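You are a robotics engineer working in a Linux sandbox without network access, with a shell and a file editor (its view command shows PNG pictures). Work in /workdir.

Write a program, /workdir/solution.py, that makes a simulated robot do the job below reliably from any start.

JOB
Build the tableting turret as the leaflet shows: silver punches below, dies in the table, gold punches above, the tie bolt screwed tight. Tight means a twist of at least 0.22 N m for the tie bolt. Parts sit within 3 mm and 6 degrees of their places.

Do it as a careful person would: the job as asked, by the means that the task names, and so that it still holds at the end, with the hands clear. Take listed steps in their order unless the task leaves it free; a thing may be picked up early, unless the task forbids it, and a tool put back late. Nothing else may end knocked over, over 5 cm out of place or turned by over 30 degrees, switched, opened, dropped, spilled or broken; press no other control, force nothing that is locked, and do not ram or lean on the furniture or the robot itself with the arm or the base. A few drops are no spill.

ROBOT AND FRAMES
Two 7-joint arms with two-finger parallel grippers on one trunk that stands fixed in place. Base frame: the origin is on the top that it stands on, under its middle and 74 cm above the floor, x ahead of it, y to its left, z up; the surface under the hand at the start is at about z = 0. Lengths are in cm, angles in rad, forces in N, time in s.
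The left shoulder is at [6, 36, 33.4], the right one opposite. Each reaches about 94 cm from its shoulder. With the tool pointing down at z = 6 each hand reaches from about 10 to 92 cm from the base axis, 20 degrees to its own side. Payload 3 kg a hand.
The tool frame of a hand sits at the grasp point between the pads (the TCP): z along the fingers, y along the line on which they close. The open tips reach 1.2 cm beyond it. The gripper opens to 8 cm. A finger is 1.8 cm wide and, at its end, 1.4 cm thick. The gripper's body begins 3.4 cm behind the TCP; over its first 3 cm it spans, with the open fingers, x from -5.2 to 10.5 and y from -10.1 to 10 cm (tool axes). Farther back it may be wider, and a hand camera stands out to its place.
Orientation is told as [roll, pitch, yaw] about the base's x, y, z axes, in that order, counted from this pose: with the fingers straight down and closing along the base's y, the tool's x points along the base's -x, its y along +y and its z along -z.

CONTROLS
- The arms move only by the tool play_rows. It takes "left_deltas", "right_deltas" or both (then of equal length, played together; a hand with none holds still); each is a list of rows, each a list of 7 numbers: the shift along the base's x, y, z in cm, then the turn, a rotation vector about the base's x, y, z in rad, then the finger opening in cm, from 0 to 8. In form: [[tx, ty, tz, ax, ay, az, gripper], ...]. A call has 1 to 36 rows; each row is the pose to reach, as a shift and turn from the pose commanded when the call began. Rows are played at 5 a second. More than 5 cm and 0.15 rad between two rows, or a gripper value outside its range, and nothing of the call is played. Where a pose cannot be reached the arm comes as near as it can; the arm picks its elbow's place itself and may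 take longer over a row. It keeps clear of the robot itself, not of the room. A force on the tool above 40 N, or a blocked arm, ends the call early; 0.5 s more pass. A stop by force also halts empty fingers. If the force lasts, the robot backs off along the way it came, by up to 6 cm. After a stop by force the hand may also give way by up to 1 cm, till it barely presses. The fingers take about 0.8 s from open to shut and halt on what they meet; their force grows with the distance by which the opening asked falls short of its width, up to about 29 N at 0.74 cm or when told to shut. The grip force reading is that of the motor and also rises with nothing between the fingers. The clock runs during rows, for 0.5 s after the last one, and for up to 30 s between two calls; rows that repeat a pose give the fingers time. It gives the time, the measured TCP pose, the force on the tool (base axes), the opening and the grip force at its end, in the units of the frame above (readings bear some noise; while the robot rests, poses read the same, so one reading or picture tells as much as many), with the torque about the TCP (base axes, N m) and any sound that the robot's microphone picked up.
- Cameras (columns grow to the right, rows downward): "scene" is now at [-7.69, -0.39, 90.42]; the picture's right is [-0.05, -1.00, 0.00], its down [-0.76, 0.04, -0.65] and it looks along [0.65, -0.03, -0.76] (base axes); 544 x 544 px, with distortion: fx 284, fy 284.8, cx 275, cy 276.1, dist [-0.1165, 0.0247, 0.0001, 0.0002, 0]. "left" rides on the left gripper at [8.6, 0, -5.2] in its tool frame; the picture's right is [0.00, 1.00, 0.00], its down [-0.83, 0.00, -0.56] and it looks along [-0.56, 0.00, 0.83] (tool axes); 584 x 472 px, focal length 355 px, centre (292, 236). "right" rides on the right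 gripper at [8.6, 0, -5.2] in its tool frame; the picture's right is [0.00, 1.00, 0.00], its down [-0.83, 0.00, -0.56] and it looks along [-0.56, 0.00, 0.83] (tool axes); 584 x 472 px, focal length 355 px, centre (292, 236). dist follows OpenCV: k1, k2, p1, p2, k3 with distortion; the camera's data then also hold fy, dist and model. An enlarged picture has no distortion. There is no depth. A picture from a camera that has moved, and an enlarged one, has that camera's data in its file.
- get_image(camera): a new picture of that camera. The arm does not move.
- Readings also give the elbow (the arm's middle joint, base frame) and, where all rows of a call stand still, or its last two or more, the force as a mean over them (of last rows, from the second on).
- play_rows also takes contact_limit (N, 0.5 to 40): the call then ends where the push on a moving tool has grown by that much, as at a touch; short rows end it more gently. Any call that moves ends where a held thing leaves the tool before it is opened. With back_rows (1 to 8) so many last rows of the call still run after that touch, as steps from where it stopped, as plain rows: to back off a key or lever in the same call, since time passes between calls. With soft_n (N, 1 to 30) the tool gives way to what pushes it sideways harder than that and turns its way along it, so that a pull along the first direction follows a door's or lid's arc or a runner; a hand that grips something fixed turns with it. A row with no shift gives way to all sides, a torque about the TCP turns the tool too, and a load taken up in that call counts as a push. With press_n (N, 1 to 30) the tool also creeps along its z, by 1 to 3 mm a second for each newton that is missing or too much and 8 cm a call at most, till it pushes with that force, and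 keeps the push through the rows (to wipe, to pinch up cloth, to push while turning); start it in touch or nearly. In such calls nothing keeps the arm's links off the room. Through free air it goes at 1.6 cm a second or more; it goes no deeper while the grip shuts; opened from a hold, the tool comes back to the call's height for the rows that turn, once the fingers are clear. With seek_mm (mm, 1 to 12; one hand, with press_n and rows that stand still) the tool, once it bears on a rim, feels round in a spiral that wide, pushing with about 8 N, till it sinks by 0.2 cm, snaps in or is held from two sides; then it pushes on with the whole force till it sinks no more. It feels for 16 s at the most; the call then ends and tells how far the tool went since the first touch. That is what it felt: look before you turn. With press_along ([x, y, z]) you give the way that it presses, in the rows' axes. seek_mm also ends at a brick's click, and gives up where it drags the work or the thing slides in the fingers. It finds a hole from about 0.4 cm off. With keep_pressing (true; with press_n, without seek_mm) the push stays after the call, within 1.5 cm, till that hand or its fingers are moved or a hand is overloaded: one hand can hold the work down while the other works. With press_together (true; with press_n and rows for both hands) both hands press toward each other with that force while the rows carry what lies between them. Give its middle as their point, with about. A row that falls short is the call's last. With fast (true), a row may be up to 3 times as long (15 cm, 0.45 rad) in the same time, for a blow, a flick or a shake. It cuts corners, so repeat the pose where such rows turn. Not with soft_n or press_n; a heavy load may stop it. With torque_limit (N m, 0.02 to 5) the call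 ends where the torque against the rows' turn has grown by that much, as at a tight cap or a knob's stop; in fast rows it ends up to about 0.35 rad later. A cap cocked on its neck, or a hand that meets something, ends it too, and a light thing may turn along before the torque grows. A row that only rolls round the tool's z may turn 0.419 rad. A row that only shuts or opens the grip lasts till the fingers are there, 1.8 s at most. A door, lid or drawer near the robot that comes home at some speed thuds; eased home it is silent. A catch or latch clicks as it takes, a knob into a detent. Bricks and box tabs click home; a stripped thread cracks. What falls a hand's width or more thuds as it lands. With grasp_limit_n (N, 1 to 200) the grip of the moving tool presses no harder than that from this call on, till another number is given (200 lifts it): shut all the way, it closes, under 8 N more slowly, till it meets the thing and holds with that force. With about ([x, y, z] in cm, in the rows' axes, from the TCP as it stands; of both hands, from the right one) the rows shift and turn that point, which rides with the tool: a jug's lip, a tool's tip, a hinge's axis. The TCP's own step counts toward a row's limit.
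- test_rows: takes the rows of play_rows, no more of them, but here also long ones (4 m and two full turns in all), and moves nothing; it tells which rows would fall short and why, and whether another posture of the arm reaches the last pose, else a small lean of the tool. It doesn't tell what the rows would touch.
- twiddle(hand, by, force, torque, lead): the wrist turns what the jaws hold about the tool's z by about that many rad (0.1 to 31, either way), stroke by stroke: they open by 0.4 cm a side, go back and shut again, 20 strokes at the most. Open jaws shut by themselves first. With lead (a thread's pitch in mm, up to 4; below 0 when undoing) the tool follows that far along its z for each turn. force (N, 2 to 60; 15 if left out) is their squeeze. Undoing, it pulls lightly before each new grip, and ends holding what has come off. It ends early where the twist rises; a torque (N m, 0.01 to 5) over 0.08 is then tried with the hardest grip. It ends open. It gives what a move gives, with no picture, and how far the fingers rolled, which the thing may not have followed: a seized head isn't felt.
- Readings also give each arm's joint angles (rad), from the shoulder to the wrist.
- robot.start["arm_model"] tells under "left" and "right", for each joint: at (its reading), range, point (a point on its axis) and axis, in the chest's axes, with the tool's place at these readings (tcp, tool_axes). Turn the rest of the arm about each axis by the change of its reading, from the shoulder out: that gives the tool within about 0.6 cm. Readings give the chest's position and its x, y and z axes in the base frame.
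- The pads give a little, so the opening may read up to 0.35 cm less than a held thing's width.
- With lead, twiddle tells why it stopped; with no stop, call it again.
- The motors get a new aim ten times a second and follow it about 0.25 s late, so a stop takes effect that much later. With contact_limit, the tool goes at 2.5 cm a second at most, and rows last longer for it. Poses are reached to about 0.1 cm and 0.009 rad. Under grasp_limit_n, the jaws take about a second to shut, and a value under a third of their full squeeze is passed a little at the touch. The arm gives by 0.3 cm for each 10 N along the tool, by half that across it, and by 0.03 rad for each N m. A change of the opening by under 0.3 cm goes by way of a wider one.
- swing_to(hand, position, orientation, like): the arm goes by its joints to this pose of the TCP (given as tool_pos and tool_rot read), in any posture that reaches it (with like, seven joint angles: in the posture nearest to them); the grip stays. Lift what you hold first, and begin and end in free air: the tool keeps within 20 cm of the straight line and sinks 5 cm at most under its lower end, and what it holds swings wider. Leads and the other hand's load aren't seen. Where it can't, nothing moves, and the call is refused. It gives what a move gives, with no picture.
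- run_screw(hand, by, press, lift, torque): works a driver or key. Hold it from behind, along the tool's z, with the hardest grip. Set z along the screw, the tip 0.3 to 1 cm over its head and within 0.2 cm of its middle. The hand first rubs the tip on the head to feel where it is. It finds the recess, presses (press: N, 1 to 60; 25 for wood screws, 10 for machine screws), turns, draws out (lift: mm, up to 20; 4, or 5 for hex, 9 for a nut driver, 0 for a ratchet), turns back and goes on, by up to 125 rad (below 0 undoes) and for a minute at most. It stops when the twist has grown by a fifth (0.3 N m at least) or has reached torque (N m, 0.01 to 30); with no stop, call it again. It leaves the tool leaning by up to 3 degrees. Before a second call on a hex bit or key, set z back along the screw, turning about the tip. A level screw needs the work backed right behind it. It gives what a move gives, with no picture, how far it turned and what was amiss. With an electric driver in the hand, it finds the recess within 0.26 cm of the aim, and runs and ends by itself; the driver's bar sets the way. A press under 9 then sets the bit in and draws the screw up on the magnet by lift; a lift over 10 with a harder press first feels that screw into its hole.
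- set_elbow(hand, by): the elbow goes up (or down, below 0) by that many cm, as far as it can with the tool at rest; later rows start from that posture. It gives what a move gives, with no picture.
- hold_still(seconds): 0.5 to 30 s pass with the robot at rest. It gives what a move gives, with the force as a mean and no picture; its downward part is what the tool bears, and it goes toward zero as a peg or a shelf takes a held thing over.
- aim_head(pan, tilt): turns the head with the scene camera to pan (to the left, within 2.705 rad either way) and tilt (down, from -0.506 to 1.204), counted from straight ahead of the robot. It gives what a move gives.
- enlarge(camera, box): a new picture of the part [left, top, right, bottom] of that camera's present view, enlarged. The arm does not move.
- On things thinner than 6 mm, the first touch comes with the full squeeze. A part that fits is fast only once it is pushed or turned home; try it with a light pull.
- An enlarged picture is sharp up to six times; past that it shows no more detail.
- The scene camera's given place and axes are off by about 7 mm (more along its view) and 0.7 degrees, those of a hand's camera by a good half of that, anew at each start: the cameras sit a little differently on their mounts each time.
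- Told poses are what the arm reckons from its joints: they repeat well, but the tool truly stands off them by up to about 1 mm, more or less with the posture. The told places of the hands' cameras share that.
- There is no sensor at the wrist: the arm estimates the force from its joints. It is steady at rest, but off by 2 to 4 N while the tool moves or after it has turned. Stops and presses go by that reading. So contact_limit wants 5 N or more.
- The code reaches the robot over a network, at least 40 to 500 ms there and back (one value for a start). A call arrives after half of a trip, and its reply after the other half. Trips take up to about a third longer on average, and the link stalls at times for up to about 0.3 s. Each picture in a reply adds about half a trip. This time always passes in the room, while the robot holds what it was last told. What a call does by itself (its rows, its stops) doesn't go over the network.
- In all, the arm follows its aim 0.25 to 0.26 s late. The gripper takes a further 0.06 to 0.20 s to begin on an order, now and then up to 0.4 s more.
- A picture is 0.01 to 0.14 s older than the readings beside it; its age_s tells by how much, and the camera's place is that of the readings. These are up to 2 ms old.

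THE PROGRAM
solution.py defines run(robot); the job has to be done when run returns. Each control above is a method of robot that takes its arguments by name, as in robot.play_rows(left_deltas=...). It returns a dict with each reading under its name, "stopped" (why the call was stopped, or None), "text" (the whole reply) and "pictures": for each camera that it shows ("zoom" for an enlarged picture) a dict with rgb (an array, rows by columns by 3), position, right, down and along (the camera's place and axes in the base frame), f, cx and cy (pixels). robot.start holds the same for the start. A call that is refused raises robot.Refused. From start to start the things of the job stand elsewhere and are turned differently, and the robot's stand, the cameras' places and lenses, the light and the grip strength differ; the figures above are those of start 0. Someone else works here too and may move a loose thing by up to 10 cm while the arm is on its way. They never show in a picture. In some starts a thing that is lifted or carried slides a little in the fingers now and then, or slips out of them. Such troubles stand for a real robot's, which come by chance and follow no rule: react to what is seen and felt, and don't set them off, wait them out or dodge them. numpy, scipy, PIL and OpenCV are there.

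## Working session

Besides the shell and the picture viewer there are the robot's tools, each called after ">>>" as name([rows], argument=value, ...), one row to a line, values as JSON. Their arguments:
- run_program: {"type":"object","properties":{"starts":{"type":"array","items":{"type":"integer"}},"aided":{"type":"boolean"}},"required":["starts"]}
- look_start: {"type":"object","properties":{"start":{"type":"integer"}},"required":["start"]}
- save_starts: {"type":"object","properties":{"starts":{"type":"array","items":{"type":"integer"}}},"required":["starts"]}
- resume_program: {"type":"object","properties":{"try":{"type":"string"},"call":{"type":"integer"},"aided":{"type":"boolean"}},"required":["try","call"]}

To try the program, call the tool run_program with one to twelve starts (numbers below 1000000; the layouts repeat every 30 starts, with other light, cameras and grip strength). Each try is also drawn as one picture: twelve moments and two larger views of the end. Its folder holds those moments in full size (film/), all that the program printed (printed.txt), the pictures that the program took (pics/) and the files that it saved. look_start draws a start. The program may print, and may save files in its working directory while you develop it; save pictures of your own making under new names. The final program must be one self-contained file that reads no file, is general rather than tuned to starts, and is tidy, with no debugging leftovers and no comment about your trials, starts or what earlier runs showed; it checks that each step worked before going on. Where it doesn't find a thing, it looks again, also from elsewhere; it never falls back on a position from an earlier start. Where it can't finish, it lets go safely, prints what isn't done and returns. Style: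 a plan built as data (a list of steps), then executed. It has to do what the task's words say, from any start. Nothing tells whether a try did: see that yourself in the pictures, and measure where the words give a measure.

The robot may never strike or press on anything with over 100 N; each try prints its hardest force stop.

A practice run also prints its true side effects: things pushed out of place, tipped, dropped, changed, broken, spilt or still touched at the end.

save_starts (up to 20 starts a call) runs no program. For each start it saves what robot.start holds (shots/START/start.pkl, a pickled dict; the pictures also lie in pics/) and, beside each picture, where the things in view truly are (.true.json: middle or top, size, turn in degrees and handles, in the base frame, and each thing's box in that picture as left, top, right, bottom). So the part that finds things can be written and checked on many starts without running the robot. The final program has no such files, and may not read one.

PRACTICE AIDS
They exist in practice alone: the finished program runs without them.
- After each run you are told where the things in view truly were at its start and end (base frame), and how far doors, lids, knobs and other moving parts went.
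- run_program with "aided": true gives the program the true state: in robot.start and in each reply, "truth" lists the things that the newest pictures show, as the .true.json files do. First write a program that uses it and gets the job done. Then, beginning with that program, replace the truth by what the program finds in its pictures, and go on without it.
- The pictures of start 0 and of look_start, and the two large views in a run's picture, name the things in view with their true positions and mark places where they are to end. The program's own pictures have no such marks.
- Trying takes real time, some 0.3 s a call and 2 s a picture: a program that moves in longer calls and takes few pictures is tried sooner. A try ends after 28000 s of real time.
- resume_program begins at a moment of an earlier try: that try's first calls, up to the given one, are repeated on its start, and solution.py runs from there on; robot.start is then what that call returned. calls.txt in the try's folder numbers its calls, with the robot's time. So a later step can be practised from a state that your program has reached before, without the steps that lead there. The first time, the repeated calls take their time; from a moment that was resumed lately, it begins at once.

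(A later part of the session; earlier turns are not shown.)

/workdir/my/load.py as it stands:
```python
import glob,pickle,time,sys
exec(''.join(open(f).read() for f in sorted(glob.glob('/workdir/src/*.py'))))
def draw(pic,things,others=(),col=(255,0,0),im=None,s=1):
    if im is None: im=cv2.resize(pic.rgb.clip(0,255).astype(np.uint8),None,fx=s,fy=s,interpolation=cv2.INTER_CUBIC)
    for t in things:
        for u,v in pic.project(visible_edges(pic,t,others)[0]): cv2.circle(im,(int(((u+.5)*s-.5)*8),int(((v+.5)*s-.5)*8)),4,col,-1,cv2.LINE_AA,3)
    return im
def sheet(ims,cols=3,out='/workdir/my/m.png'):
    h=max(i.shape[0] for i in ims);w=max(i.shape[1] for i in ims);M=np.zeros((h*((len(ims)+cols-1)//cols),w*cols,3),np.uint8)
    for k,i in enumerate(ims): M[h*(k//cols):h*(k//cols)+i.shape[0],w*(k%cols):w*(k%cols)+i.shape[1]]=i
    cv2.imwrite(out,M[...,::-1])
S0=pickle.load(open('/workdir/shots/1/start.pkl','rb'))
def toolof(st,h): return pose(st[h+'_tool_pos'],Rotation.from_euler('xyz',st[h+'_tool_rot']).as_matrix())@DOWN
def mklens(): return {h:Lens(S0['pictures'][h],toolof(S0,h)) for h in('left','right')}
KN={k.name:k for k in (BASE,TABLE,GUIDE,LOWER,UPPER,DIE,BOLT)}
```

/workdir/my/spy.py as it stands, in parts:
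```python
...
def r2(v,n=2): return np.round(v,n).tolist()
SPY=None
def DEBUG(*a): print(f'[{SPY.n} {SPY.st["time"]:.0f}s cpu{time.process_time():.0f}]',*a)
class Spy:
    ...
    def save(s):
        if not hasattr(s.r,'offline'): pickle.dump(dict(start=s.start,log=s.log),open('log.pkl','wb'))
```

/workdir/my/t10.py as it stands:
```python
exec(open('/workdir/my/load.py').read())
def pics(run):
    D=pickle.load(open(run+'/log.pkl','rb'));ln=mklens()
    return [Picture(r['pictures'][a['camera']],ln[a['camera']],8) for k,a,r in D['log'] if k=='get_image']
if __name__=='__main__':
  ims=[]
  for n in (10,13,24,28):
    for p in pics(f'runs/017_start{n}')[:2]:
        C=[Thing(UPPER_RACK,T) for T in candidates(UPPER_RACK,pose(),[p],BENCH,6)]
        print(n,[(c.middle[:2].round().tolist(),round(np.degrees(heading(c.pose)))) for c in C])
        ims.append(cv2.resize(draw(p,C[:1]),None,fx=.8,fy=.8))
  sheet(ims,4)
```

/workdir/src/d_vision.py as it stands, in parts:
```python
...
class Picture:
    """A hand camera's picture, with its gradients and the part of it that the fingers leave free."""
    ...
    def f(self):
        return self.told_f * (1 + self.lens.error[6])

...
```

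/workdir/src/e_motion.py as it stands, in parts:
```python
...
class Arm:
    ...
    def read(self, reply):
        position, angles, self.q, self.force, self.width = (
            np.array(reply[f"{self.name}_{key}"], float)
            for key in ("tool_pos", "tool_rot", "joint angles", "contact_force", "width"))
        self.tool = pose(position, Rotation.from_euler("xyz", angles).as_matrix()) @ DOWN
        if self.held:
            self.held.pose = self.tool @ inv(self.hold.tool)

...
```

View /workdir/my/m.png

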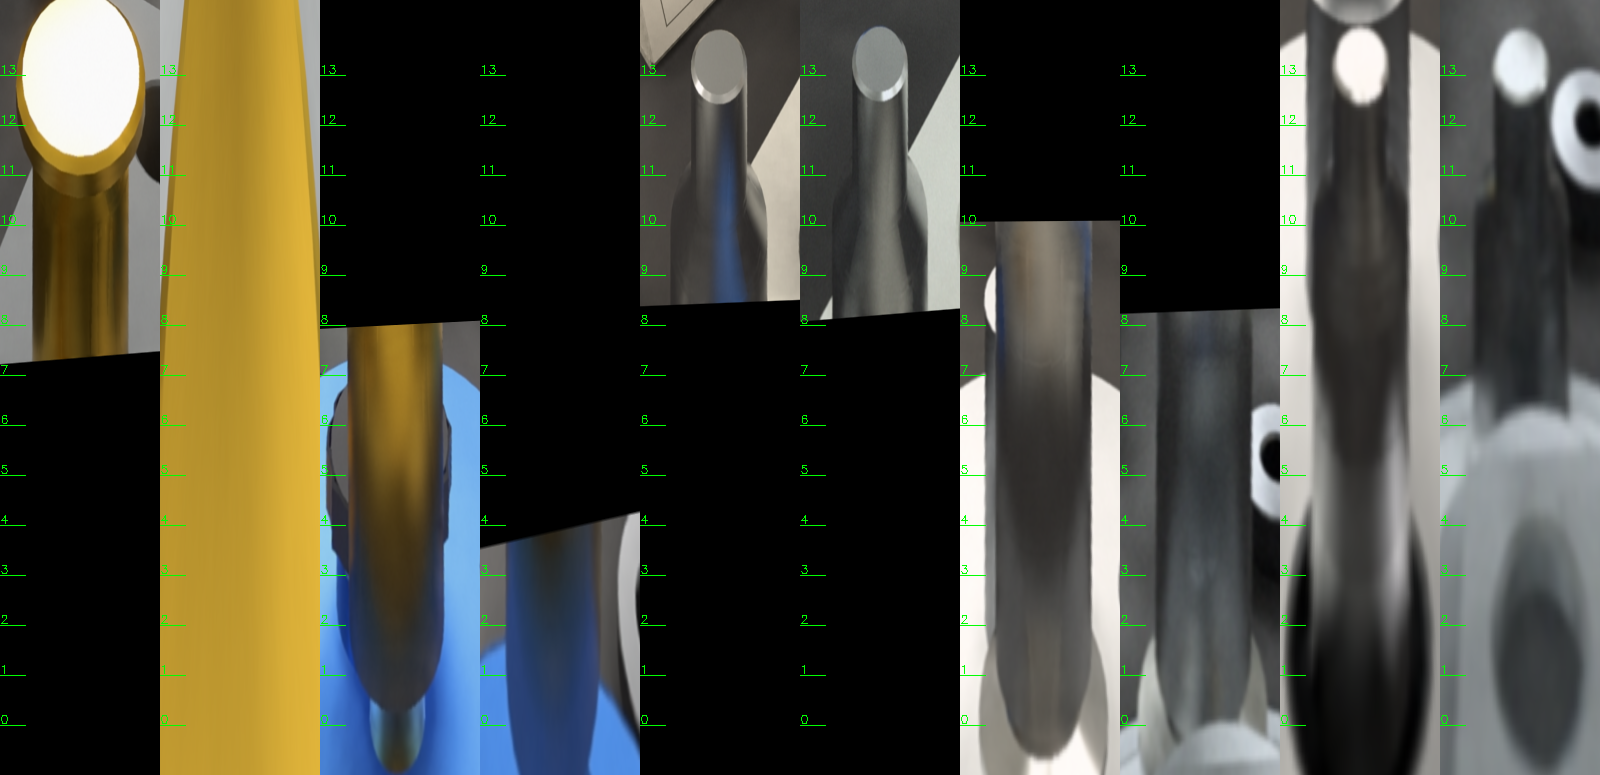

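```bash
cd /workdir && df -h . | tail -1; ls runs/017_start10/pics; cat runs/017_start10/pics/$(ls runs/017_start10/pics | grep json | tail -1); cat >> my/load.py <<'EOF'
import os,json
np.set_printoptions(linewidth=200,suppress=True)
if os.path.exists('/workdir/my/m.png'): os.remove('/workdir/my/m.png')
def picfiles(run): return sorted([f for f in glob.glob(run+'/pics/*.png') if '/000_' not in f],key=lambda f:int(f.split('/')[-1].split('_')[0]))
EOF
```

```text
/dev/vda        252G  2.1G   80G   3% /
000_left.json
000_left.png
000_right.json
000_right.png
000_scene.json
000_scene.png
007_left.json
007_left.png
011_left.json
011_left.png
018_right.json
018_right.png
021_right.json
021_right.png
023_right.json
023_right.png
026_right.json
026_right.png
028_right.json
028_right.png
032_right.json
032_right.png
038_left.json
038_left.png
040_left.json
040_left.png
043_left.json
043_left.png
045_left.json
045_left.png
048_left.json
048_left.png
052_left.json
052_left.png
{"position": [25.59, 18.02, 46.03], "right": [0.7074, 0.7068, -0.0046], "down": [0.7068, -0.7074, -0.0009], "along": [-0.0039, -0.0026, -1.0], "f": 355.3, "cx": 292.0, "cy": 236.0, "age_s": 0.044}
```

```bash
cd /workdir && python - <<'EOF'
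s=open('my/spy.py').read()
s=s.replace("if not hasattr(s.r,'offline'):","if not OFFLINE:").replace("SPY=None","SPY=None; OFFLINE='S0' in globals(); OUT=None if OFFLINE else open('debug.txt','w',1)").replace("]',*a)","]',*a,file=OUT)")
open('my/spy.py','w').write(s)
s=open('my/t10.py').read()
i=s.index("    D=pickle");j=s.index("if __name__")
s=s[:i]+'''    ln=mklens()
    return [Picture(dict(json.load(open(f[:-3]+'json')),rgb=cv2.imread(f)[...,::-1]),ln[f.split('_')[-1][:-4]],8) for f in picfiles(run)]
'''+s[j:]
open('my/t10.py','w').write(s)
EOF
python my/t10.py
```

```text
10 [([45.0, 12.0], -91), ([45.0, 18.0], 91), ([45.0, 23.0], 91), ([45.0, 8.0], -91), ([54.0, -9.0], 91), ([54.0, 5.0], -91)]
10 [([38.0, -27.0], -93), ([38.0, -22.0], 88), ([38.0, -32.0], -93), ([38.0, -16.0], 88), ([38.0, -38.0], -93), ([53.0, -9.0], -91)]
13 [([44.0, 15.0], -91), ([44.0, 21.0], 91), ([43.0, 9.0], -93), ([44.0, 26.0], 91), ([45.0, 2.0], 85), ([44.0, -10.0], -96)]
13 [([44.0, -10.0], -93), ([44.0, -4.0], -93), ([44.0, -16.0], 85), ([45.0, 1.0], 85), ([43.0, -21.0], -93), ([54.0, -5.0], -91)]
24 [([42.0, 24.0], 107), ([43.0, 19.0], -75), ([44.0, 14.0], -75), ([40.0, 29.0], -72), ([43.0, 21.0], -75), ([76.0, 2.0], 91)]
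24 [([38.0, -13.0], -91), ([38.0, -8.0], 91), ([38.0, -19.0], -91), ([38.0, -2.0], 91), ([38.0, -24.0], -91), ([38.0, -10.0], 91)]
28 [([60.0, 10.0], 109), ([62.0, 5.0], -69), ([59.0, 15.0], 109), ([64.0, 0.0], -69), ([46.0, 6.0], 88), ([46.0, 12.0], -91)]
28 [([61.0, -27.0], -91), ([61.0, -22.0], 88), ([61.0, 10.0], 109), ([63.0, 5.0], -69), ([61.0, -32.0], 91), ([65.0, -0.0], -69)]
```

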